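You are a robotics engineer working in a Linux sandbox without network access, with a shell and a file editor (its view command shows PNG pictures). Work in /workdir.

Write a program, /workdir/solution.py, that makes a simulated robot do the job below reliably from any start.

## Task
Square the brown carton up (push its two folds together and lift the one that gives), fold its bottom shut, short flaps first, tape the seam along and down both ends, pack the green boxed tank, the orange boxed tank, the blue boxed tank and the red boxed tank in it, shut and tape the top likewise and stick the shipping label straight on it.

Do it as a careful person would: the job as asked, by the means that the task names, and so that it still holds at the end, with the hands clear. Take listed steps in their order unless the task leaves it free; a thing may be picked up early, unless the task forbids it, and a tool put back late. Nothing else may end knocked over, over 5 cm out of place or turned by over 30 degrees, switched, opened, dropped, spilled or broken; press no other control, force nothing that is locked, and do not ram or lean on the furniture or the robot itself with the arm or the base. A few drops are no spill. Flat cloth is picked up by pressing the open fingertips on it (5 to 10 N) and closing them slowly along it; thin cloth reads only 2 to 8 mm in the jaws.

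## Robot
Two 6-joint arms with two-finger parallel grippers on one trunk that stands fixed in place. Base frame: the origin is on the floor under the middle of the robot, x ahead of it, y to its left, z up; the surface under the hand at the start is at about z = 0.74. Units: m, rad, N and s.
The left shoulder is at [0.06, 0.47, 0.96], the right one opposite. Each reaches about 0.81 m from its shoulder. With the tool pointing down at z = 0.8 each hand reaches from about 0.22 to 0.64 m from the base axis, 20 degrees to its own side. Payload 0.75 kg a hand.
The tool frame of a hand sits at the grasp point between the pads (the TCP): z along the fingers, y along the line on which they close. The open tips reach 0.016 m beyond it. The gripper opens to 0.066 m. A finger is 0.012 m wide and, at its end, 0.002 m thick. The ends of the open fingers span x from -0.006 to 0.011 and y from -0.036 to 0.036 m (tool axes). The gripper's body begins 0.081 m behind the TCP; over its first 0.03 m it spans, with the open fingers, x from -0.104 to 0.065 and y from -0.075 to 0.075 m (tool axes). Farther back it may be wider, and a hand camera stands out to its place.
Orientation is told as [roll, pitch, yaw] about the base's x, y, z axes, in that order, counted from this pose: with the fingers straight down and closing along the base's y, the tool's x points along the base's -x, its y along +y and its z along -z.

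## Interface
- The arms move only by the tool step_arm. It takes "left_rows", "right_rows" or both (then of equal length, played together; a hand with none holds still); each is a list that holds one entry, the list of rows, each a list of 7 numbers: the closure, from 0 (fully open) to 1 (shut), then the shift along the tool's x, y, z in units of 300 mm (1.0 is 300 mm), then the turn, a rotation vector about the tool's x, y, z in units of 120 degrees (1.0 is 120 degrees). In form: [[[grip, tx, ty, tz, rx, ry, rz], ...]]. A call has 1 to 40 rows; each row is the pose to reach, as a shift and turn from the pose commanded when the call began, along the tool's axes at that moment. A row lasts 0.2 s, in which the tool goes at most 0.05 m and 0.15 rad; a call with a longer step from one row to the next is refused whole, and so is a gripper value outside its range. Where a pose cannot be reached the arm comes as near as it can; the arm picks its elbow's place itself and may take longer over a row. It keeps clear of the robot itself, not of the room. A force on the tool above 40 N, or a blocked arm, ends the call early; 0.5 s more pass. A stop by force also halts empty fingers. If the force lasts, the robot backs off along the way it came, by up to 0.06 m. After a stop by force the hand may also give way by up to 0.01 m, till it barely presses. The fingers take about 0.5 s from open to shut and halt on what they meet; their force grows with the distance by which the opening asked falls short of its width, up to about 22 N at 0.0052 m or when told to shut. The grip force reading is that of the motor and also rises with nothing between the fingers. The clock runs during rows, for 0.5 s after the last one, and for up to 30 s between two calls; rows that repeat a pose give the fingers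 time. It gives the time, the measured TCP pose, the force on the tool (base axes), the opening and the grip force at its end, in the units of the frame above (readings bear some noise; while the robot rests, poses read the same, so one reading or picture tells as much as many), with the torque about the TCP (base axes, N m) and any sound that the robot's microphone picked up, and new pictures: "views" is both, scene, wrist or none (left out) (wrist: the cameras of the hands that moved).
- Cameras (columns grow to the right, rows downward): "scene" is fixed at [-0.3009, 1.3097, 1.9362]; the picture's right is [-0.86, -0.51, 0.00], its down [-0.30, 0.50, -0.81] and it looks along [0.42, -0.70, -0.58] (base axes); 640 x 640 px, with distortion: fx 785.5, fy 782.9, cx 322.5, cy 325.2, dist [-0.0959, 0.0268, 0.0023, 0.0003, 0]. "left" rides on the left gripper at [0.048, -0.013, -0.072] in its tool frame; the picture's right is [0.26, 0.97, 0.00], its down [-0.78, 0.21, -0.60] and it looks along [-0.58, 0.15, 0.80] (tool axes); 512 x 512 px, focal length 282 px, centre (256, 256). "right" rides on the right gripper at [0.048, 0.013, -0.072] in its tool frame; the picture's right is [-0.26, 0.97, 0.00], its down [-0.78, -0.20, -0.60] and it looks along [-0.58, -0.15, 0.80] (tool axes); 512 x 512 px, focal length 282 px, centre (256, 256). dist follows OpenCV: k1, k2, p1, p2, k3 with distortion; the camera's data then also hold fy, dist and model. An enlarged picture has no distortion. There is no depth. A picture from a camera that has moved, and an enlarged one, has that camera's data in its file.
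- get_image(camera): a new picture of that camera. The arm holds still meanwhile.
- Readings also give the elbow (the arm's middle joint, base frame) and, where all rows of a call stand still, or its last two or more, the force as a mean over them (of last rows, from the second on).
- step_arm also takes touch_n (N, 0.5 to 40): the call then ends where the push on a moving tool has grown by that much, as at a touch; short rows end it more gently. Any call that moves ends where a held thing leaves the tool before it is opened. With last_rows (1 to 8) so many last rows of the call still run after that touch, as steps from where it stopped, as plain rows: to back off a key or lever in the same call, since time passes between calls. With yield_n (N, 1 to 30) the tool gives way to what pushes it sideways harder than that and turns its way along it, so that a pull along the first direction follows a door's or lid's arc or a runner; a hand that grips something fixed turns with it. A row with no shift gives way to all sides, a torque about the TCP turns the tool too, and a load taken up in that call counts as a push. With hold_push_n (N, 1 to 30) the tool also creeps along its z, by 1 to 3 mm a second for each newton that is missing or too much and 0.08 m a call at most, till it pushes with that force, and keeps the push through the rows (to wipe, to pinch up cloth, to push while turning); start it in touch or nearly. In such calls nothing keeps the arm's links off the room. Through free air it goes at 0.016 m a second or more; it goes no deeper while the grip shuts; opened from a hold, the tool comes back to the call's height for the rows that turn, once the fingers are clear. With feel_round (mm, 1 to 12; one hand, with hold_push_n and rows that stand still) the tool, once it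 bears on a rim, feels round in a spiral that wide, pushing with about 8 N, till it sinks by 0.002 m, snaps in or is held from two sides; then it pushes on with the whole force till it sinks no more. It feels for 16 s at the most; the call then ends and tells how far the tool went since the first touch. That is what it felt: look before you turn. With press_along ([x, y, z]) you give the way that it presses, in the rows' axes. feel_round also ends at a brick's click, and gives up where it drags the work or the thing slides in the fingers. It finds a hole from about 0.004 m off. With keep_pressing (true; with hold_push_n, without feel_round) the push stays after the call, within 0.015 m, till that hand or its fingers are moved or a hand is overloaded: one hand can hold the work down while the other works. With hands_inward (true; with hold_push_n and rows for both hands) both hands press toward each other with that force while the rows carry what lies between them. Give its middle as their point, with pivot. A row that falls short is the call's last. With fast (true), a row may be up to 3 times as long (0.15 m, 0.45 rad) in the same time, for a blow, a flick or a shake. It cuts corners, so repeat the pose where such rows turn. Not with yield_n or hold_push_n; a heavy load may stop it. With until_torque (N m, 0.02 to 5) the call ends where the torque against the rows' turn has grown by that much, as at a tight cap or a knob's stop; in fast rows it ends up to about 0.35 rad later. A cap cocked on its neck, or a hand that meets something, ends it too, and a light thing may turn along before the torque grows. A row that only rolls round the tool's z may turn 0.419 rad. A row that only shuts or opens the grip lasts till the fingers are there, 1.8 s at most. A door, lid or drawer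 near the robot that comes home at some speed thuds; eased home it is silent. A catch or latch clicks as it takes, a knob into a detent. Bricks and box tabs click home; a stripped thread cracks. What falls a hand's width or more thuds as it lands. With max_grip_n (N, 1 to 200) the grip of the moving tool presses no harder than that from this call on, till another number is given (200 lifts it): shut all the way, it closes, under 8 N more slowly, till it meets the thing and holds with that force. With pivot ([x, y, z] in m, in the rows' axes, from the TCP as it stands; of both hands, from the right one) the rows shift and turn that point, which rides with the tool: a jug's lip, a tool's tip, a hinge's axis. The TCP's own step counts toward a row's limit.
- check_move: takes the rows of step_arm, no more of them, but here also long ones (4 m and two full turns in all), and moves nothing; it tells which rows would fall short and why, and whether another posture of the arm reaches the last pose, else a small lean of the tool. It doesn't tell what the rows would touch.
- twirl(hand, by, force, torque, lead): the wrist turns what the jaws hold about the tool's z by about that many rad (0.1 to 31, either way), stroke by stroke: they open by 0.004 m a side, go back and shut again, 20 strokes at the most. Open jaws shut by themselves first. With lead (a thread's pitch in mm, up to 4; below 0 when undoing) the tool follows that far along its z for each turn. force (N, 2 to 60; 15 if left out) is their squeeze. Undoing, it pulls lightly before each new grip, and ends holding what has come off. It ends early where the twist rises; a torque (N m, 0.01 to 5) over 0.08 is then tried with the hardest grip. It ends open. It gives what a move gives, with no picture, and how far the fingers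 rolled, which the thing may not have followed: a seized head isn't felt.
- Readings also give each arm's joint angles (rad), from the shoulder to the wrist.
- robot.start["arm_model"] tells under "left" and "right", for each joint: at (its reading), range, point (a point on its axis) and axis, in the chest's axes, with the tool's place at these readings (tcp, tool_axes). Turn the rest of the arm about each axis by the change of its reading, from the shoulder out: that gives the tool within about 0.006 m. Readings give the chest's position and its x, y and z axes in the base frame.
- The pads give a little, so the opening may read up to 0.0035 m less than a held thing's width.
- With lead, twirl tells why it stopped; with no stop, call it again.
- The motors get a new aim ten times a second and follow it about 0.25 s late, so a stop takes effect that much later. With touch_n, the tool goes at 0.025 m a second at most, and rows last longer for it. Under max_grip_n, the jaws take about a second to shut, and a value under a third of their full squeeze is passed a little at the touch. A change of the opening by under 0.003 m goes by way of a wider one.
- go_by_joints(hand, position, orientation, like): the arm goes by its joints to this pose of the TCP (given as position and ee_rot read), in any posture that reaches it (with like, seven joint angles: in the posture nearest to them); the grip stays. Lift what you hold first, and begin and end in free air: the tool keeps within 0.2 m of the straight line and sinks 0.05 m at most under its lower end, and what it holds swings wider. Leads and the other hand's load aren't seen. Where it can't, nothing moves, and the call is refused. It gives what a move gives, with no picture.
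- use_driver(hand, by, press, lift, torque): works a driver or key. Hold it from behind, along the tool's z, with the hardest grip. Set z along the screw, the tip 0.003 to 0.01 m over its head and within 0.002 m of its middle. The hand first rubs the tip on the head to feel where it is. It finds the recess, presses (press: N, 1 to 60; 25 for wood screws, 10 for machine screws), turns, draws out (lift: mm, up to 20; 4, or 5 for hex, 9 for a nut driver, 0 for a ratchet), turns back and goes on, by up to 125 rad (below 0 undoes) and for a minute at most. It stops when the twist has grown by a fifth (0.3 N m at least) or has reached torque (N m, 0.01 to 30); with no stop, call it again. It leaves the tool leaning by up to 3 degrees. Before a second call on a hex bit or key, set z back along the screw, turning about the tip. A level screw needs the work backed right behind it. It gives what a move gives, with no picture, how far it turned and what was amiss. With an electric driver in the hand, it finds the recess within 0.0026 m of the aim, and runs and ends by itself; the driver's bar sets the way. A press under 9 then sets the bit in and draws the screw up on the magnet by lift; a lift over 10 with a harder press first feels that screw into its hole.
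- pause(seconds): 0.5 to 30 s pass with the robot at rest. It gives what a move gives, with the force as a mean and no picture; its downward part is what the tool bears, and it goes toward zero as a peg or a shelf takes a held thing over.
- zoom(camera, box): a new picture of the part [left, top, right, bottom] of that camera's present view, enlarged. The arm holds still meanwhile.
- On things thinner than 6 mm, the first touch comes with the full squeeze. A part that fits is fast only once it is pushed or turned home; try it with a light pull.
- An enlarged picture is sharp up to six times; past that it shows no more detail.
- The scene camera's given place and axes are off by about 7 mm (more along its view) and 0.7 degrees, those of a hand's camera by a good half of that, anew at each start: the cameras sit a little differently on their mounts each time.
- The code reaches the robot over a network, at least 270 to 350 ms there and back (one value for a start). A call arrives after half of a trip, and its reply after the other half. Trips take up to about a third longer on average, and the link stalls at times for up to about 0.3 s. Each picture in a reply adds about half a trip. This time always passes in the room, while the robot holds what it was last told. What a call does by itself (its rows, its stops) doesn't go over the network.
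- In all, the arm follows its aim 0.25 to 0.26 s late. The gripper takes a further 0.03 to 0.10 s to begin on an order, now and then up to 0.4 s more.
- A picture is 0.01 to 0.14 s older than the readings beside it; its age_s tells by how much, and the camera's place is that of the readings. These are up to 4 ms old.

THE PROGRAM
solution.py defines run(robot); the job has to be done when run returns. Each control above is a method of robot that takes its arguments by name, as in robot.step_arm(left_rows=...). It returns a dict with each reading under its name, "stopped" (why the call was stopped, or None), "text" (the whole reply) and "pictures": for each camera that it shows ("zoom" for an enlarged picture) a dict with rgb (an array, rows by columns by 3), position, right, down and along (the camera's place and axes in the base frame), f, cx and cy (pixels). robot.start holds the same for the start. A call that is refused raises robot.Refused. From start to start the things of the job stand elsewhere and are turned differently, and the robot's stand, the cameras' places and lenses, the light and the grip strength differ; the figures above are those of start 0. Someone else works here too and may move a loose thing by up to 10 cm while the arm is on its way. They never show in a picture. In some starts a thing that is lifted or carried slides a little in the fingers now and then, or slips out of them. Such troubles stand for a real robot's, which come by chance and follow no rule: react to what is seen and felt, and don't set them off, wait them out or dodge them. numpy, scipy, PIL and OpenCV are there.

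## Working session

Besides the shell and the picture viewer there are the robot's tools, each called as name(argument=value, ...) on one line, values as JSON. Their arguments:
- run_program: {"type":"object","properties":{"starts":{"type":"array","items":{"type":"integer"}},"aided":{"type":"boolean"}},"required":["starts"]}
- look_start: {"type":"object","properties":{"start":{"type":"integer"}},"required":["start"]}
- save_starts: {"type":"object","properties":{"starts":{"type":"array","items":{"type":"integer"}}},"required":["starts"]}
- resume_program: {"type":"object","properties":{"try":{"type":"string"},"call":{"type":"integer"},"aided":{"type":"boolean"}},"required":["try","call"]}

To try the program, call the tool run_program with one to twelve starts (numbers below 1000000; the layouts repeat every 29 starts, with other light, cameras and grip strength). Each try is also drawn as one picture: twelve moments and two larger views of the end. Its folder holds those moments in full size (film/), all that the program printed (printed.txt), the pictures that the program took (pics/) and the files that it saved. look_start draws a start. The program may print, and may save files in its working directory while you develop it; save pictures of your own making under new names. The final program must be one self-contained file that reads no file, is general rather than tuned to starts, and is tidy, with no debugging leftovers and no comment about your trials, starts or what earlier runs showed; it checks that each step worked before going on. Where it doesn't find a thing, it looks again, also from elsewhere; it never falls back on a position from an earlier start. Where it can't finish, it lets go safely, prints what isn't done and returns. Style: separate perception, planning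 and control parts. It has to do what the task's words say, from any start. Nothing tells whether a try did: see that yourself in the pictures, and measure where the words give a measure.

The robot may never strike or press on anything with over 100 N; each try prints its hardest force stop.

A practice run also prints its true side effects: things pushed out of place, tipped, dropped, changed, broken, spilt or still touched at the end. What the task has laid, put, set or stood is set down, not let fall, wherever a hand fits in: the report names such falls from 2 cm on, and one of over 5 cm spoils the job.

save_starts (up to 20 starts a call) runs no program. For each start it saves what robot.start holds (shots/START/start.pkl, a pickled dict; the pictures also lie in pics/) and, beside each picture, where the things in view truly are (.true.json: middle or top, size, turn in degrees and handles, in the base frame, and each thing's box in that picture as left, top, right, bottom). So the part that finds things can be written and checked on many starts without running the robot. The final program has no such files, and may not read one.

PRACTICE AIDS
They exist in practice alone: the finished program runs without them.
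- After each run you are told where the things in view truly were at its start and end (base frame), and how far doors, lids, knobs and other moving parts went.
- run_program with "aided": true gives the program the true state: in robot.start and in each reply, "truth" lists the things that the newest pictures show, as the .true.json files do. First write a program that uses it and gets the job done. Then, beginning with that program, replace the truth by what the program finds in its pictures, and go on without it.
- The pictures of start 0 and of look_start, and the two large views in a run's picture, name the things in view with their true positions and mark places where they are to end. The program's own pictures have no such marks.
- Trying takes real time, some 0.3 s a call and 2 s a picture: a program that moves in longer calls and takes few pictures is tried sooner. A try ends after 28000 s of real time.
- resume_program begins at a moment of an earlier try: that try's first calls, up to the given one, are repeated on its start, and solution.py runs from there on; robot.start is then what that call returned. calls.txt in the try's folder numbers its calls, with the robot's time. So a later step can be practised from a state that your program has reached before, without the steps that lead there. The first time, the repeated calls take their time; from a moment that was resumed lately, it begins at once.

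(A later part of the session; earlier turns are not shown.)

```bash
cd /workdir && ls && ls exp src sim runs && cat src/a_geometry.py
```

```text
camview.py
dry.py
exp
last.sh
loc.py
mk.sh
mont.py
pics
runs
shots
show_truth.py
sim
solution.py
src
start0
viz.py
exp:
calib.py
ctl0.py
dev.py
dyn.py
fitcal.py
fitdyn.py
fitk.py
fitkin.py
fitsync.py
g1.py
gun1.py
gun2.py
gun3.py
kin.py
pop1.py
pop2.py
pop3.py
recs.py
s1.py
s2.py
s3.py
shape.py
sq1.py
sq2.py
sq3.py
sq4.py
sq5.py
sq6.py
sq7.py
sq8.py
stand.py
t1.py
v1.py
v2.py
v3.py
w1.py

runs:
002_start1
003_start0
004_start2
004_start4
004_start6
005_start0
006_start0
007_start5
007_start8
008_start0
008_start7
009_start0
010_start0
011_start0
012_start0
013_start0
014_start0
015_start0
016_start0
017_start0
018_start0
019_start0
020_start0
021_start0
022_start0
023_start0
024_start0
025_start0
026_start0
027_start0
028_start0
029_start0
030_start0
031_start0
032_start0

sim:
layouts.json
mklayouts.py
replica.py

src:
a_geometry.py
c_control.py
import cv2
import numpy as np
from scipy.optimize import least_squares
from scipy.spatial.transform import Rotation

# ======================================================================
# Geometry
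# ======================================================================

EX, EY, EZ = np.eye(3)
DEG = np.pi / 180


def unit(v):
    v = np.asarray(v, float)
    return v / np.linalg.norm(v)


def turn(vector):
    """Rotation matrix of a rotation vector."""
    return cv2.Rodrigues(np.asarray(vector, float))[0]


def turn_vector(matrix):
    return Rotation.from_matrix(matrix).as_rotvec()


def pose(position=(0, 0, 0), rotation=None):
    out = np.eye(4)
    out[:3, 3] = position
    if rotation is not None:
        out[:3, :3] = rotation
    return out


def inverse(frame):
    return pose(-frame[:3, :3].T @ frame[:3, 3], frame[:3, :3].T)


def apply(frame, points):
    return np.asarray(points, float) @ frame[:3, :3].T + frame[:3, 3]


def shifted(frame, offset):
    return pose(frame[:3, 3] + offset, frame[:3, :3])


def about(point, vector):
    """The motion that turns by a rotation vector about a point."""
    point, rotation = np.asarray(point, float), turn(vector)
    return pose(point - rotation @ point, rotation)


def axes(z, x=None, y=None):
    """Rotation with the given z axis, and its x or y axis as near as may be to the given one."""
    z = unit(z)
    if x is None:
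        x = np.cross(y, z)
    x = unit(np.asarray(x, float) - z * (z @ x))
    return np.c_[x, np.cross(z, x), z]


def blend(a, b, share):
    step = turn_vector(a[:3, :3].T @ b[:3, :3])
    return pose(a[:3, 3] + share * (b[:3, 3] - a[:3, 3]), a[:3, :3] @ turn(share * step))


def apart(a, b):
    """Distance and angle between two poses."""
    return (np.linalg.norm(a[:3, 3] - b[:3, 3]),
            np.linalg.norm(turn_vector(a[:3, :3].T @ b[:3, :3])))


def wrap(angle, period=2 * np.pi):
    return (angle + period / 2) % period - period / 2


def heading(azimuth, dip=0.0):
    """Unit vector with this azimuth that points `dip` below the horizon."""
    return np.array([np.cos(azimuth) * np.cos(dip), np.sin(azimuth) * np.cos(dip), -np.sin(dip)])


# ======================================================================
# Arm kinematics
# ======================================================================

HANDS = ("left", "right")
SHOULDER = {"left": np.array([0.06, 0.47, 0.96]), "right": np.array([0.06, -0.47, 0.96])}
UPPER_ARM, ELBOW_BEND, FOREARM, HAND_LENGTH = 0.30585, 0.19596, 0.3, 0.1997
JOINT_LOW = np.array([-3.054, -1.815, 0.2, -3.054, -1.832, -3.054])
JOINT_HIGH = np.array([3.054, 1.221, 3.106, 3.054, 2.199, 3.054])
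JOINT_SIGN = {"left": np.array([-1, 1, 1, -1, 1, -1]), "right": np.ones(6)}
JOINT_AXIS = (EZ, EY, EY, EZ, EY, EZ)
LINK = (np.zeros(3), UPPER_ARM * np.array([np.sin(ELBOW_BEND), 0, np.cos(ELBOW_BEND)]),
        FOREARM * EZ, np.zeros(3), np.zeros(3), HAND_LENGTH * EZ)


def joints_from_reading(hand, angles):
    return np.delete(np.asarray(angles, float), 2) * JOINT_SIGN[hand]


def joints_to_reading(hand, q):
    return np.insert(q * JOINT_SIGN[hand], 2, 0.0).tolist()


def link_frames(hand, q):
    """Frames of the six links, each at its joint, and that of the tool."""
    position, rotation, frames = SHOULDER[hand], np.eye(3), []
    for angle, axis, link in zip(q, JOINT_AXIS, LINK):
        rotation = rotation @ turn(axis * angle)
        frames.append(pose(position, rotation))
        position = position + rotation @ link
    return frames + [pose(position, rotation)]


def forward(hand, q):
    return link_frames(hand, q)[-1]


def postures(hand, tool):
    """Both wrist postures for a tool pose, and the reach that is left over (below 0: too far)."""
    wrist = tool[:3, 3] - HAND_LENGTH * tool[:3, 2] - SHOULDER[hand]
    distance = np.linalg.norm(wrist)
    bend = np.arccos(np.clip((distance ** 2 - UPPER_ARM ** 2 - FOREARM ** 2) / (2 * UPPER_ARM * FOREARM), -1, 1))
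    lean = np.arctan2(np.hypot(wrist[0], wrist[1]), wrist[2])
    lean -= np.arctan2(FOREARM * np.sin(bend), UPPER_ARM + FOREARM * np.cos(bend))
    arm = [np.arctan2(wrist[1], wrist[0]), lean - ELBOW_BEND, bend + ELBOW_BEND]
    r = (turn(EZ * arm[0]) @ turn(EY * (arm[1] + arm[2]))).T @ tool[:3, :3]
    roll, pitch, spin = np.arctan2(r[1, 2], r[0, 2]), np.arccos(np.clip(r[2, 2], -1, 1)), np.arctan2(r[2, 1], -r[2, 0])
    both = [np.array(arm + [roll, pitch, spin]), np.array(arm + [wrap(roll + np.pi), -pitch, wrap(spin + np.pi)])]
    return both, UPPER_ARM + FOREARM - distance


def nearest_posture(hand, tool, near):
    """Joint angles for a tool pose that continue from `near`; they may lie out of range."""
    both, spare = postures(hand, tool)
    both = [near + wrap(q - near) for q in both]
    return min(both, key=lambda q: np.abs(q - near).sum()), spare


def joint_room(q):
    return min((q - JOINT_LOW).min(), (JOINT_HIGH - q).min())


def follow(hand, q, tools):
    """Joint angles along a path of tool poses from q on, and the least room (rad) that they leave."""
    trail, room = [], np.inf
    for a, b in zip(tools[:1] + tools, tools):
        count = int(max(np.divide(apart(a, b), (0.04, 0.2)))) + 1
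        for k in range(count):
            after, spare = nearest_posture(hand, blend(a, b, (k + 1) / count), q)
            room = min(room, joint_room(after), 10 * (spare - 0.02), 0.9 - np.abs(after - q).max())
            q = after
            trail.append(q)
    return trail, room


def best_posture(hand, tools):
    """The posture at the first pose from which the whole path is easiest, and the room it leaves."""
    return max(((q, follow(hand, q, tools)[1]) for q in postures(hand, tools[0])[0]), key=lambda pair: pair[1])


TOOL_DOWN = np.diag([-1.0, 1.0, -1.0])


def rotation_from_reading(rpy):
    return Rotation.from_euler("xyz", rpy).as_matrix() @ TOOL_DOWN


def rotation_to_reading(rotation):
    return Rotation.from_matrix(rotation @ TOOL_DOWN).as_euler("xyz").tolist()
```

```bash
cd /workdir && cat src/c_control.py && cat exp/dev.py
```

```text
# ======================================================================
# Control: the arms
# ======================================================================

CAMERA_MOUNT = {"left": pose([0.0485, -0.013, -0.0725], turn([-0.5437, -0.418, 1.265])),
                "right": pose([0.0482, 0.013, -0.072], turn([-0.4476, -0.5825, 1.76]))}
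STIFFNESS = np.array([62, 240, 210, 78, 37, 12.0])               # N m / rad
SAG_STIFFNESS = np.array([43, 380, 330, 60, 150, 30])            # the same, against the arm's own weight
FRICTION_PLAY = np.array([0.003, 0.011, 0.009, 0.001, 0.0, 0.003])  # rad by which friction holds a joint back
LINK_MASSES = ((1, 0.79, (0.02, 0, 0.2)), (2, 0.73, (0, 0, 0.186)), (5, 0.72, (-0.008, 0, 0.1)))
ROW_TIME, ROW_SHIFT, ROW_TURN, CALL_ROWS = 0.2, 0.0495, 0.148, 40
FULL_OPENING = 0.066


def joint_torques(frames, point, force, last=5):
    """Joint torques caused by a force at a point of link `last`."""
    torques = np.zeros(6)
    for j in range(last + 1):
        torques[j] = np.cross(point - frames[j][:3, 3], force) @ (frames[j][:3, :3] @ JOINT_AXIS[j])
    return torques


class Arm:
    """One arm: what it reads, where it truly is, and what to command to get it somewhere."""

    def __init__(self, hand, reply):
        self.hand = hand
        self.zero = np.zeros(6)             # true minus read joint angles
        self.mount = CAMERA_MOUNT[hand]
        self.play = FRICTION_PLAY.copy()
        self.side = np.zeros(6)             # the way each joint moved last
        self.trim = np.zeros(6)             # learnt correction of the command
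        self.load = (0.0, np.zeros(3))      # mass held and its centre in the tool frame
        self.push = np.zeros(3)             # force that the tool is to exert
        self.opening = FULL_OPENING
        self.read(reply)
        self.aim = self.q.copy()
        self.command = forward(hand, self.reading)

    def read(self, reply):
        self.reading = joints_from_reading(self.hand, reply[self.hand + "_joint angles"])
        self.width = reply[self.hand + "_width"]
        self.force = np.array(reply[self.hand + "_ft_force"])

    @property
    def q(self):
        return self.reading + self.zero

    @property
    def tool(self):
        return forward(self.hand, self.q)

    @property
    def goal(self):
        return forward(self.hand, self.aim)

    def command_for(self, q, side, push):
        frames = link_frames(self.hand, q)
        own = sum(joint_torques(frames, apply(frames[link], centre), -9.81 * mass * EZ, link)
                  for link, mass, centre in LINK_MASSES)
        outer = joint_torques(frames, apply(frames[-1], self.load[1]), 9.81 * self.load[0] * EZ)
        outer += joint_torques(frames, frames[-1][:3, 3], push)
        return forward(self.hand, q - self.zero - own / SAG_STIFFNESS + outer / STIFFNESS + side * self.play + self.trim)

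    def rows_for(self, tools, pushes):
        """(joint aim, friction side, command) for each wanted tool pose."""
        q, side, rows = self.aim, self.side, []
        for tool, push in zip(tools, pushes):
            after, _ = nearest_posture(self.hand, tool, q)
            side = np.clip(side + (after - q) / 0.002, -1, 1)
            q = after
            rows.append((q, side, self.command_for(q, side, push)))
        return rows


class Rig:
    """Both arms and the cameras."""

    def __init__(self, robot):
        self.robot = robot
        self.arms = {hand: Arm(hand, robot.start) for hand in HANDS}

    def __getitem__(self, hand):
        return self.arms[hand]

    def take(self, reply):
        for arm in self.arms.values():
            arm.read(reply)
        return reply

    def jump(self, hand, tool, like=None):
        """Go by the joints; afterwards the commanded pose is known exactly."""
        arm = self[hand]
        q = postures(hand, tool)[0][0] if like is None else nearest_posture(hand, tool, like)[0]
        arm.trim, arm.push = np.zeros(6), np.zeros(3)
        side = np.clip(arm.side + (q - arm.aim) / 0.002, -1, 1)
        command = arm.command_for(q, side, arm.push)
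        self.take(self.robot.go_by_joints(hand=hand, position=command[:3, 3].tolist(),
                                          orientation=rotation_to_reading(command[:3, :3]),
                                          like=joints_to_reading(hand, q)))
        arm.aim, arm.side, arm.command = q, side, command

    def move(self, paths, speed=0.2, spin=0.65, opening=None, push=None, rest=0, **options):
        """Lead the hands through their lists of tool poses, in step. Returns why it stopped, or None."""
        paths = {hand: [path] if isinstance(path, np.ndarray) else list(path) for hand, path in paths.items()}
        for hand, width in (opening or {}).items():
            self[hand].opening = width
            paths.setdefault(hand, [self[hand].goal] * max(map(len, paths.values()), default=1))
        tools = sample_paths({hand: [self[hand].goal] + path for hand, path in paths.items()}, speed, spin)
        rows = {}
        for hand, path in tools.items():
            arm = self[hand]
            wanted = np.asarray((push or {}).get(hand, arm.push), float)
            rows[hand] = arm.rows_for(path, [wanted] * len(path))
            rows[hand] += rows[hand][-1:] * rest
            arm.push = wanted
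        return self.play(self.split(rows), options)

    def split(self, rows):
        """Cut rows that are longer than the robot takes."""
        out = {hand: [] for hand in rows}
        last = {hand: self[hand].command for hand in rows}
        for step in zip(*rows.values()):
            step = dict(zip(rows, step))
            gaps = np.array([apart(last[hand], row[2]) for hand, row in step.items()])
            parts = int((gaps / [ROW_SHIFT, ROW_TURN]).max()) + 1
            for hand, (q, side, command) in step.items():
                out[hand] += [(q, side, blend(last[hand], command, (k + 1) / parts)) for k in range(parts)]
                last[hand] = command
        return out

    def play(self, rows, options):
        for first in range(0, len(next(iter(rows.values()))), CALL_ROWS):
            part = {hand: all_rows[first:first + CALL_ROWS] for hand, all_rows in rows.items()}
            arguments = {}
            for hand, some in part.items():
                back, closure = inverse(self[hand].command), float(1 - self[hand].opening / FULL_OPENING)
                steps = [back @ command for _, _, command in some]
                arguments[hand + "_rows"] = [[[closure, *(step[:3, 3] / 0.3).tolist(),
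                                               *(turn_vector(step[:3, :3]) / (120 * DEG)).tolist()] for step in steps]]
            stopped = self.take(self.robot.step_arm(**arguments, **options))["stopped"]
            for hand, some in part.items():
                arm = self[hand]
                if stopped:
                    arm.command = command_after_stop(arm, [row[2] for row in some], stopped)
                    arm.aim, arm.side, arm.push = arm.q, some[-1][1], np.zeros(3)
                else:
                    arm.aim, arm.side, arm.command = some[-1]
            if stopped:
                return stopped
        return None

    def settle(self, *hands, within=0.0012, tries=3):
        """In free air, bring the hands onto their goals by the readings."""
        for _ in range(tries):
            off = [hand for hand in hands if apart(self[hand].tool, self[hand].goal)[0] > within]
            if not off:
                return
            for arm in map(self.arms.get, off):
                short = arm.aim - arm.q
                arm.trim = arm.trim + short
                arm.side = np.where(np.abs(short) > 0.002, np.sign(short), arm.side)
            self.move({hand: self[hand].goal for hand in off})


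def sample_paths(paths, speed, spin):
    """One pose a row for each hand, at an even pace along paths with equally many corners."""
    times = [0.0]
    for k in range(1, len(next(iter(paths.values())))):
        gaps = np.array([apart(path[k - 1], path[k]) for path in paths.values()])
        times.append(times[-1] + (gaps / [speed, spin]).max() + 1e-6)
    count = int(np.ceil(times[-1] / ROW_TIME))
    places = np.interp(np.linspace(0, times[-1], count + 1)[1:], times, np.arange(len(times)))
    legs = np.minimum(places.astype(int), len(times) - 2)
    return {hand: [blend(path[k], path[k + 1], place - k) for k, place in zip(legs, places)]
            for hand, path in paths.items()}


def command_after_stop(arm, commands, why):
    """Where the robot has put the commanded pose after a call that ended early."""
    here = forward(arm.hand, arm.reading)
    if "row's line" not in why:
        return here
    corners = [arm.command] + commands
    line = [blend(a, b, share) for a, b in zip(corners, corners[1:]) for share in np.linspace(0, 1, 11)]
    return min(line, key=lambda command: np.linalg.norm(command[:3, 3] - here[:3, 3]))

# ---------------- development harness ----------------
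import pickle,time,traceback
np.set_printoptions(precision=4,suppress=True,linewidth=200)
LOG=open('log.txt','w')
def log(*a): print(*a,file=LOG,flush=True)
OFF={'left':np.array([0.0185,-0.0075,0.009,-0.022,0.0215,0.013]),'right':np.array([-0.0135,-0.003,0.004,0.02,0.019,0.025])}
SCENE={'position': np.array([-0.3009,  1.3097,  1.9362]), 'right': np.array([-0.8591, -0.5118,  0.    ]), 'down': np.array([-0.2992,  0.5022, -0.8113]), 'along': np.array([ 0.4152, -0.697 , -0.5846]), 'f': 785.5, 'cx': 322.5, 'cy': 325.2,'rgb':np.zeros((640,1))}
def aim(az,dip,roll=0): return axes(heading(az*DEG,dip*DEG),x=heading(az*DEG,(dip+90)*DEG))@turn(EZ*roll*DEG)
def at_pt(P,R,pt=(0.003,0,0.016)): return pose(np.asarray(P)-R@np.asarray(pt),R)
def mm(v,n=0): return np.round(np.asarray(v)*1000,n) if n else np.round(np.asarray(v)*1000).astype(int)
def truth_line(T):
    def one(t):
        n=t['name'].replace('brown carton','').replace('bottom flap','b').replace('top flap','t').replace(' wall','w').replace('front ','F').replace('back ','B').replace('left ','L').replace('right ','R').strip()
        return n+' '+(str(t['now']) if 'now' in t else f"{mm(t['centre'])} y{t.get('yaw')} t{t.get('tilt')}")
    return '|'.join(one(t) for t in sorted(T or [],key=lambda t:t['name']) if (t['name'].startswith('brown') or 'tape' in t['name'] or 'label' in t['name']) and 'inside' not in t['name'])
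class Rec:
    def __init__(s,robot,n=0):
        s._r=robot; s.start=robot.start; s.Refused=robot.Refused; s.n=n; s.f=open('rec.pkl','wb'); s.last=robot.start; s.rig=None; s.time=0
    def __getattr__(s,name):
        def call(**k):
            s.n+=1
            r=getattr(s._r,name)(**k); s.last=r; s.time=r.get('time',s.time)
            d={a:b for a,b in r.items() if a!='pictures'}; d.update(n=s.n,call=name,args=k,wall=time.time(),pics={c:{a:b for a,b in p.items() if a!='rgb'} for c,p in (r.get('pictures') or {}).items()})
            pickle.dump(d,s.f); s.f.flush()
            if r.get('stopped'): log('  STOP',s.n,r['stopped'][:110])
            for l in r.get('text','').split('\n'):
                if any(w in l for w in('sound','heard','microph','out of reach')): log('  NOTE',s.n,l[:200])
            return r
        return call
def say(g,*hs,tag=''):
    log(g.robot.n,g.robot.time,tag,*[f"{h[0]} tip {mm(apply(g[h].tool,[0.003,0,0.016]))} err {mm((g[h].tool-g[h].goal)[:3,3],1)} F {g[h].force.round(0)} w {g[h].width}" for h in hs])
def state(g): log('     ',truth_line(g.robot.last.get('truth')))
def zoomat(g,cam,p,P,size):
    d=np.array(P)-p['position']; z=d@p['along']
    c=np.array([p['cx']+p['f']*(d@p['right'])/z,p['cy']+p['f']*(d@p['down'])/z]); h=size/2*p['f']/z
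    W=p['rgb'].shape[0]; h=int(min(h,W/2-1)); c=np.clip(c,h,W-h).astype(int).tolist()
    return g.robot.zoom(camera=cam,box=[c[0]-h,c[1]-h,c[0]+h,c[1]+h])['pictures']['zoom']
def shot(g,P=(0.44,0,0.82),size=0.55):
    p=zoomat(g,"scene",SCENE,P,size); pts(g,"shot",()); pickle.dump(dict(n=g.robot.n,rgb=p['rgb']),CAMS); CAMS.flush()
def mark(g,name,extra=None):
    log('MARK',name,g.robot.n)
    pickle.dump(dict(n=g.robot.n,arms={h:vars(a) for h,a in g.arms.items()},extra=extra),open(f'mark_{name}.pkl','wb'))
def begin(robot):
    st=pickle.loads(RESUME) if RESUME else None
    g=Rig(Rec(robot,st['n'] if st else 0)); g.extra=(st['extra'] if st else None) or {}
    for h in HANDS:
        if 'LOCAL' in globals(): continue
        if st: vars(g[h]).update(st['arms'][h])
        else: g[h].zero=OFF[h]; g[h].aim=g[h].q
    return g
def tr(g,name):
    return next((t for t in g.robot.last.get('truth') or [] if t['name']==name),None)
def wall_angle(g):
    for n in('left','right','back'):
        t=tr(g,f'brown carton {n} wall')
        if t: return round(180-t['now'],1) if n=='back' else t['now']
MOUNTFIX={'left':[.0025,-.008,-.0035,0,.0045,.004],'right':[.0027,-.002,.005,.004,-.001,0]}
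def view_pose(h,target,az,dip,dist,xaz,px=(0,-0.4)):
    """tool pose whose camera sees target along (az,dip) at normalised pixel px; tool z leans toward azimuth xaz"""
    m=CAMERA_MOUNT[h]; ray=unit(m[:3,:3]@[px[0],px[1],1]); d=heading(az*DEG,dip*DEG)
    R=axes(d,x=heading(xaz*DEG,0)*-1 if dip>60 else -EZ)@axes(ray,x=EX).T
    return pose(np.asarray(target)-dist*d-R@m[:3,3],R)
CAMS=open('cams.pkl','wb')
def look(g,h,zoom=None):
    p=g.robot.get_image(camera=h)['pictures'][h] if zoom is None else g.robot.zoom(camera=h,box=list(zoom))['pictures']['zoom']
    f=MOUNTFIX[h]; pickle.dump(dict(n=g.robot.n,cam=g[h].tool@CAMERA_MOUNT[h]@pose(f[:3],turn(f[3:])),tool=g[h].tool,**{k:p[k] for k in('rgb','f','cx','cy')}),CAMS); CAMS.flush()
    return p
ROLLER=np.array([0.141,-0.05,0.0]); ROLL=np.array([0.031,0.009,0.0])
def ring(c,r,zs): return [c+[r*np.cos(a),r*np.sin(a),z] for a in np.arange(0,6.28,0.3) for z in zs]
GUNPTS=np.array(ring(ROLLER,0.012,(-0.029,0.027))+ring(ROLL,0.0535,(-0.026,0.025))+[[-0.041,y,-0.029] for y in(-0.034,0.021)])
def gun_rot(az,psi):
    """travel azimuth az, handle psi above the travel direction"""
    t=heading(az*DEG); x=-(np.cos(psi*DEG)*t+np.sin(psi*DEG)*EZ); return axes(np.cross(EZ,t),x=x)
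def gun_line(g,G=None):
    t=tr(g,'red tape gun')
    if not t: return 'gun ?'
    s=f"gun {mm(t['centre'])} y{t['yaw']} t{t['tilt']}"
    if G is not None:
        I=inverse(g['right'].tool@G); s+=f" off c{mm(apply(I,t['centre']))} h{mm(apply(I,t['handles'][0])-[-0.0935,-0.018,0])}"
    return s
def zoom_on(g,h,P,half=45):
    d=apply(inverse(g[h].tool@CAMERA_MOUNT[h]),P); c=np.clip(256+282*d[:2]/d[2],half,512-half).astype(int).tolist(); look(g,h,[c[0]-half,c[1]-half,c[0]+half,c[1]+half])
MARKS=open('marks.pkl','wb')
def pts(g,tag='',hs=HANDS):
    pickle.dump(dict(n=g.robot.n,arms={h:vars(a) for h,a in g.arms.items()},extra=g.extra),MARKS); MARKS.flush()
    c=tr(g,'brown carton') or {}; f=lambda n:(lambda t:'-' if t is None else f"{t['now']:.0f}")(tr(g,f'brown carton {n} flap'))
    log(g.robot.n,f'{g.robot.time:.0f}s',tag,'th',wall_angle(g),' | '.join(' '.join(f(f'{w} {e}') for w in('front','left','back','right')) for e in('bottom','top')).replace('-0','0').replace('0 0 0 0','.'),mm(c.get('centre',[0])),c.get('yaw'),c.get('tilt'),*[f"{h[0]}{mm(apply(g[h].tool,[.003,0,.016]))} F{g[h].force.round().astype(int)}" for h in hs])

def parked(h,wrist): return np.r_[(-10 if h=='left' else 10)*DEG,-25*DEG,105*DEG,wrist]
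def jump_q(g,h,q): g.jump(h,forward(h,q),like=q)
def go(g,h,T,which=0):
    q=postures(h,T)[0][which]
    if q[4]*g[h].aim[4]<0:
        jump_q(g,h,parked(h,g[h].aim[3:])); jump_q(g,h,parked(h,q[3:]))
    jump_q(g,h,q)
```

```bash
cd /workdir && cat exp/stand.py && cat exp/s2.py && cat mk.sh && cat camview.py
```

```text
TABLE=.74; LONG=.25; SHORT=.16
def diagonal(th):
    c=np.array([LONG+SHORT*np.cos(th*DEG),SHORT*np.sin(th*DEG)]); return np.linalg.norm(c),np.arctan2(c[1],c[0])/DEG
def pop(g,M):
    u=M[:3,1]; pl=[.008,0,.016]
    L=lambda y,z: M@at_pt([0,y,z],aim(-90,72,180),pl); R=lambda y,z,d=80: M@at_pt([0,y,z],aim(90,d,0),[-.002,0,.016])
    g.jump('left',L(.135,.79)); g.jump('right',R(-.297,.79))
    g.move({'left':L(.135,.75),'right':R(-.297,.752)}); g.move({'left':L(.135,.7405),'right':R(-.297,.7425)},speed=.02)
    yl=apply(inverse(M)@g['left'].tool,pl)[1]; yb=yl-.253
    g.move({'right':R(yl-.411,.7425)},speed=.03)
    g.move({h:g[h].goal for h in HANDS},push={'left':-8*u,'right':8*u})
    g.move({'right':R(yl-.411,.76)},speed=.03); pts(g,'up')
    still=[[[0,0,0,0,0,0,0]]*14]
    for f in(26,7): g.take(g.robot.step_arm(left_rows=still,right_rows=still,hold_push_n=f,hands_inward=True)); pts(g,f)
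    arc=lambda a,dy=0:R(yb+dy-.163*np.cos(a*DEG)-.003*np.sin(a*DEG),.736+.161*np.sin(a*DEG),76)
    last=8
    for th,f in((25,9),(75,2)):
        g.move({'right':[arc(a) for a in np.linspace(last,th,6)[1:]],'left':[g['left'].goal]*5},speed=.06,push={'right':f*u,'left':-f*u}); pts(g,th); last=th
    g.move({'right':[arc(a,-.004) for a in np.linspace(70,20,6)]+[arc(20,-.02)],'left':[g['left'].goal]*7},speed=.08,push={'right':0*u,'left':0*u}); pts(g,'rest')
    g.move({'left':shifted(g['left'].goal,.06*EZ+.01*u),'right':shifted(g['right'].goal,.04*EZ)}); pts(g,'free')
def cradle(hand,th,tilt,dip,gap,middle,back=0):
    """tool pose (carton frame) whose jaws cradle this hand's fold"""
    s=1 if hand=='left' else -1; span,ga=diagonal(th)
    up,low=(th-ga+tilt,ga-tilt) if s>0 else (ga-tilt,th-ga+tilt)
    a,b=np.tan(min(89,up+dip)*DEG),np.tan(max(0,low-dip)*DEG); depth=gap/(a+b)
    corner=np.array(middle)+s*(span/2+.003+back)*np.array([0,np.cos(tilt*DEG),-np.sin(tilt*DEG)])
    R=aim(-90*s,dip,-90*s); n=R[:,1]*np.sign(R[2,1])
    return at_pt(corner+depth*R[:,2]+n*(gap/2-depth*b),R)
def stand_up(g,M,over=130):
    u=M[:3,1]
    def lying(th): d,ga=diagonal(th); return np.array([0,.130-d/2*np.cos(ga*DEG),.742+d/2*np.sin(ga*DEG)])
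    def both(th,tilt,dips,gaps,mid,back=0): return {h:M@cradle(h,th,tilt,dips[i],gaps[i],mid,back) for i,h in enumerate(HANDS)}
    W=(.066,.066); K0=both(25,diagonal(25)[1],(58,70),W,lying(25),.006)
    K0['right']=shifted(K0['right'],-.016*u)
    for h in HANDS: g.jump(h,shifted(K0[h],.045*EZ))
    K0['left'][2,3]-=.0025
    g.move({h:shifted(K0[h],.01*EZ) for h in HANDS}); g.move(K0,speed=.02); pts(g,'K0')
    K1=both(32,diagonal(32)[1],(58,70),W,lying(32)); K1['left'][2,3]-=.0015
    g.move(K1,speed=.04,push={'left':-4*u,'right':4*u}); pts(g,'K1')
    mid=lambda th:[0,-.08,.748+LONG*np.sin(diagonal(th)[1]*DEG)]
    for th,dips,gaps,f in((55,(50,50),(.066,.06),3),(80,(25,25),(.05,.04),3),(95,(0,0),(.04,.04),3)):
        g.move(both(th,0,dips,gaps,mid(th)),speed=.08,spin=.4,opening=dict(zip(HANDS,gaps)),push={'left':-f*u,'right':f*u}); pts(g,th)
    K=both(95,0,(0,0),gaps,[0,-.08,.95]); P=apply(M,[0,-.08,.95])
    g.move({h:[about(P,u*a*DEG)@K[h] for a in(0,30,60,90)] for h in HANDS},speed=.1,spin=.5); pts(g,'rolled')
    P=np.array([.39,P[1]-.02,.95]); v=heading(72*DEG)
    g.move(corners(P,100,68,.03),speed=.08,spin=.35,opening=O(.03),push={'left':-2*v,'right':2*v}); pts(g,'turned'); P[2]=.866
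    g.move(corners(P,100,68,.025),speed=.06,opening=O(.025)); pts(g,'down')
    g.move(zipped([corners(P,a,68,.025) for a in np.linspace(100,126,6)]),speed=.05); pts(g,'over')
    g.move(zipped([corners(P,a,68,.025) for a in np.linspace(126,70,8)]+[corners(P,70,68,.025,.02)]),speed=.05,push=O(0*EY)); pts(g,'released')
def frame(g): c=tr(g,'brown carton'); return pose([*c['centre'][:2],0],turn(EZ*(c['yaw']+90)*DEG))
def corners(P,th,phi,gap,back=0,dip=20):
    half=(LONG*heading((phi-th/2)*DEG)+SHORT*heading((phi+th/2)*DEG))/2
    half=half+(back+.003/np.sin(th/2*DEG)-gap/2/np.tan(th/2*DEG))*heading(phi*DEG)
    return {'left':at_pt(P+half,aim(phi-180,dip,180)),'right':at_pt(P-half,aim(phi,dip,180))}
def zipped(steps): return {h:[s[h] for s in steps] for h in steps[0]}
SIDE={'left':1,'right':-1}
def O(w): return {h:w for h in HANDS}
def spot(x,y,az): return pose([x,y,0],turn(EZ*(az-90)*DEG))
def standing(g,near=155):
    c=tr(g,'brown carton'); az=c['yaw']+180; th=wall_angle(g) or 90
    p=np.array(c['centre'])+.0815*heading((az-180+th)*DEG); return spot(p[0],p[1],near+wrap(az-near,180))
def sides(N,z,out): return {h:N@at_pt([s*(.083+out),0,z],aim(90+90*s,20,180),[.008,0,.016]) for h,s in SIDE.items()}
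def squeeze(N,f): return {h:-f*s*N[:3,0] for h,s in SIDE.items()}
def align(g,M,N,z):
    g.move(zipped([sides(M,z,.08),sides(M,z,.02)]),opening=O(.066)); g.move(sides(M,z,0),speed=.04,push=squeeze(M,3)); pts(g,'squeezed')
    for k in(1,2):
        g.move(zipped([sides(blend(M,N,(k-j)/2),z+.002,0) for j in(.66,.33,0)]),speed=.08,spin=.4,push=squeeze(blend(M,N,k/2),3))
    g.move(sides(N,z-.002,0)); g.move(sides(N,z,.03),speed=.05,push=squeeze(N,0)); pts(g,'aligned')
def shut(g,N,rim):
    N=shifted(N,rim*EZ)
    def near(a,r,lift=0): return N@at_pt([0,.125-r*np.sin(a*DEG)+(.006+lift)*np.cos(a*DEG),r*np.cos(a*DEG)+(.006+lift)*np.sin(a*DEG)],aim(-90,48))
    R=lambda y,z,dip,x=0: N@at_pt([x,y,z],aim(0,dip))
    L=lambda x,y,z,dip=48,az=205: N@at_pt([x,y,z],aim(az,dip))
    g.move({h:shifted(g[h].goal,s*.03*N[:3,0]+EZ*(rim+.14-g[h].goal[2,3])) for h,s in SIDE.items()})
    g.jump('left',near(0,.14,.04)); g.jump('right',R(-.17,.11,55))
    g.move({'left':near(0,.06,.012),'right':R(-.162,.05,60)},opening={'right':0}); pts(g,'ready')
    g.move({'left':[near(a,.055) for a in(0,20,45)],'right':[R(-.145,.05,62),R(-.115,.05,66),R(-.085,.045,70)]},speed=.05); pts(g,45)
    g.move({'left':[near(a,r) for a,r in((60,.05),(75,.042),(93,.035))],'right':[R(-.06,.03,75),R(-.045,.012,78),R(-.035,-.008,78)]},speed=.04,opening={'right':.066}); pts(g,90)
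    g.move({'right':[R(-.02,-.018,78),R(.004,-.022,78),R(0,-.028,78)]},speed=.04); pts(g,'both held')
    g.move({'left':[near(45,.05,.02),L(.02,.19,.09,48,240),L(.11,.16,.07,40),L(.105,.08,.06,40)]},opening={'left':0}); pts(g,'left off')
    def long(s,a,r): return s*(.08-r*np.sin(a*DEG)+.006*np.cos(a*DEG)),.0035+r*np.cos(a*DEG)+.006*np.sin(a*DEG)
    Ll=lambda a,r,y=.08:L(long(1,a,r)[0],y,long(1,a,r)[1],45); Rl=lambda a,r:N@at_pt([long(-1,a,r)[0],-.07,long(-1,a,r)[1]],aim(25,45))
    g.move({'left':[Ll(a,.055) for a in(0,20,38)]},speed=.05); pts(g,'trapped')
    g.move({'right':[R(0,.03,78,-.005),R(-.02,.1,70,-.03),shifted(Rl(0,.11),-.04*N[:3,0]),shifted(Rl(0,.055),-.02*N[:3,0])]},opening={'right':.04}); pts(g,'right off')
    g.move({'left':[Ll(a,.055,.06) for a in(38,38,50,70,90)],'right':[Rl(a,.05) for a in(0,30,55,75,90)]},speed=.06); pts(g,'shut')
    g.move({'left':[L(.01,.06,.012,45),L(-.003,.06,.012,45),L(-.003,.06,.008,45)]},speed=.03); pts(g,'over seam')
    g.move({'right':shifted(g['right'].goal,.1*EZ-.08*N[:3,0])}); pts(g,'held')
def run(robot):
    g=begin(robot); stand_up(g,frame(g))
    N=spot(.39,-.04,155); align(g,standing(g,200),N,.875); N=standing(g); g.extra['N']=N; log(N[:2,3])
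    shut(g,N,.918); shot(g,(.4,-.04,.9))
#!/bin/bash
# mk.sh exp[,exp] [markfile | run call]
cd /workdir
cat src/a_geometry.py src/c_control.py exp/dev.py > solution.py
python3 - "$2" "$3" >> solution.py <<'P'
import sys,pickle,glob
a,n=sys.argv[1:]
if not a: print('RESUME=None'); sys.exit()
if n:
    f=open(glob.glob(f'runs/{a}*/marks.pkl')[0],'rb')
    while (m:=pickle.load(f))['n']!=int(n): pass
else: m=pickle.load(open(a,'rb'))
print('RESUME=',repr(pickle.dumps(m))); print('resume at call',m['n'],file=sys.stderr)
P
for f in ${1//,/ }; do cat exp/$f.py; done >> solution.py
#!/usr/bin/env python3
"""camview.py cols size [run]: log + upright montage of the pictures taken with look()/shot()"""
import sys,glob,os,re; sys.path.insert(0,'/workdir/exp')
from recs import *
run=sys.argv[3] if len(sys.argv)>3 else os.path.basename(sorted(glob.glob('/workdir/runs/*'))[-1])
os.system('date +%T'); print(re.sub(' +',' ',open(f'/workdir/runs/{run}/log.txt').read()))
cols,size=int(sys.argv[1]),int(sys.argv[2]); ims=[]
for c in cams(run):
    im=cv2.resize(c['rgb'][:,:,::-1],(size,size),interpolation=cv2.INTER_AREA)
    if c.get('cam') is not None:
        up=c['cam'][2,:2]; k=int(round(np.arctan2(up[0],-up[1])/(np.pi/2))); im=np.rot90(im,k).copy()
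    cv2.putText(im,str(c['n']),(3,14),0,0.5,(0,255,255)); ims.append(im)
while len(ims)%cols: ims.append(0*ims[0])
if ims: cv2.imwrite('/tmp/m.png',np.vstack([np.hstack(ims[i:i+cols]) for i in range(0,len(ims),cols)]))
```

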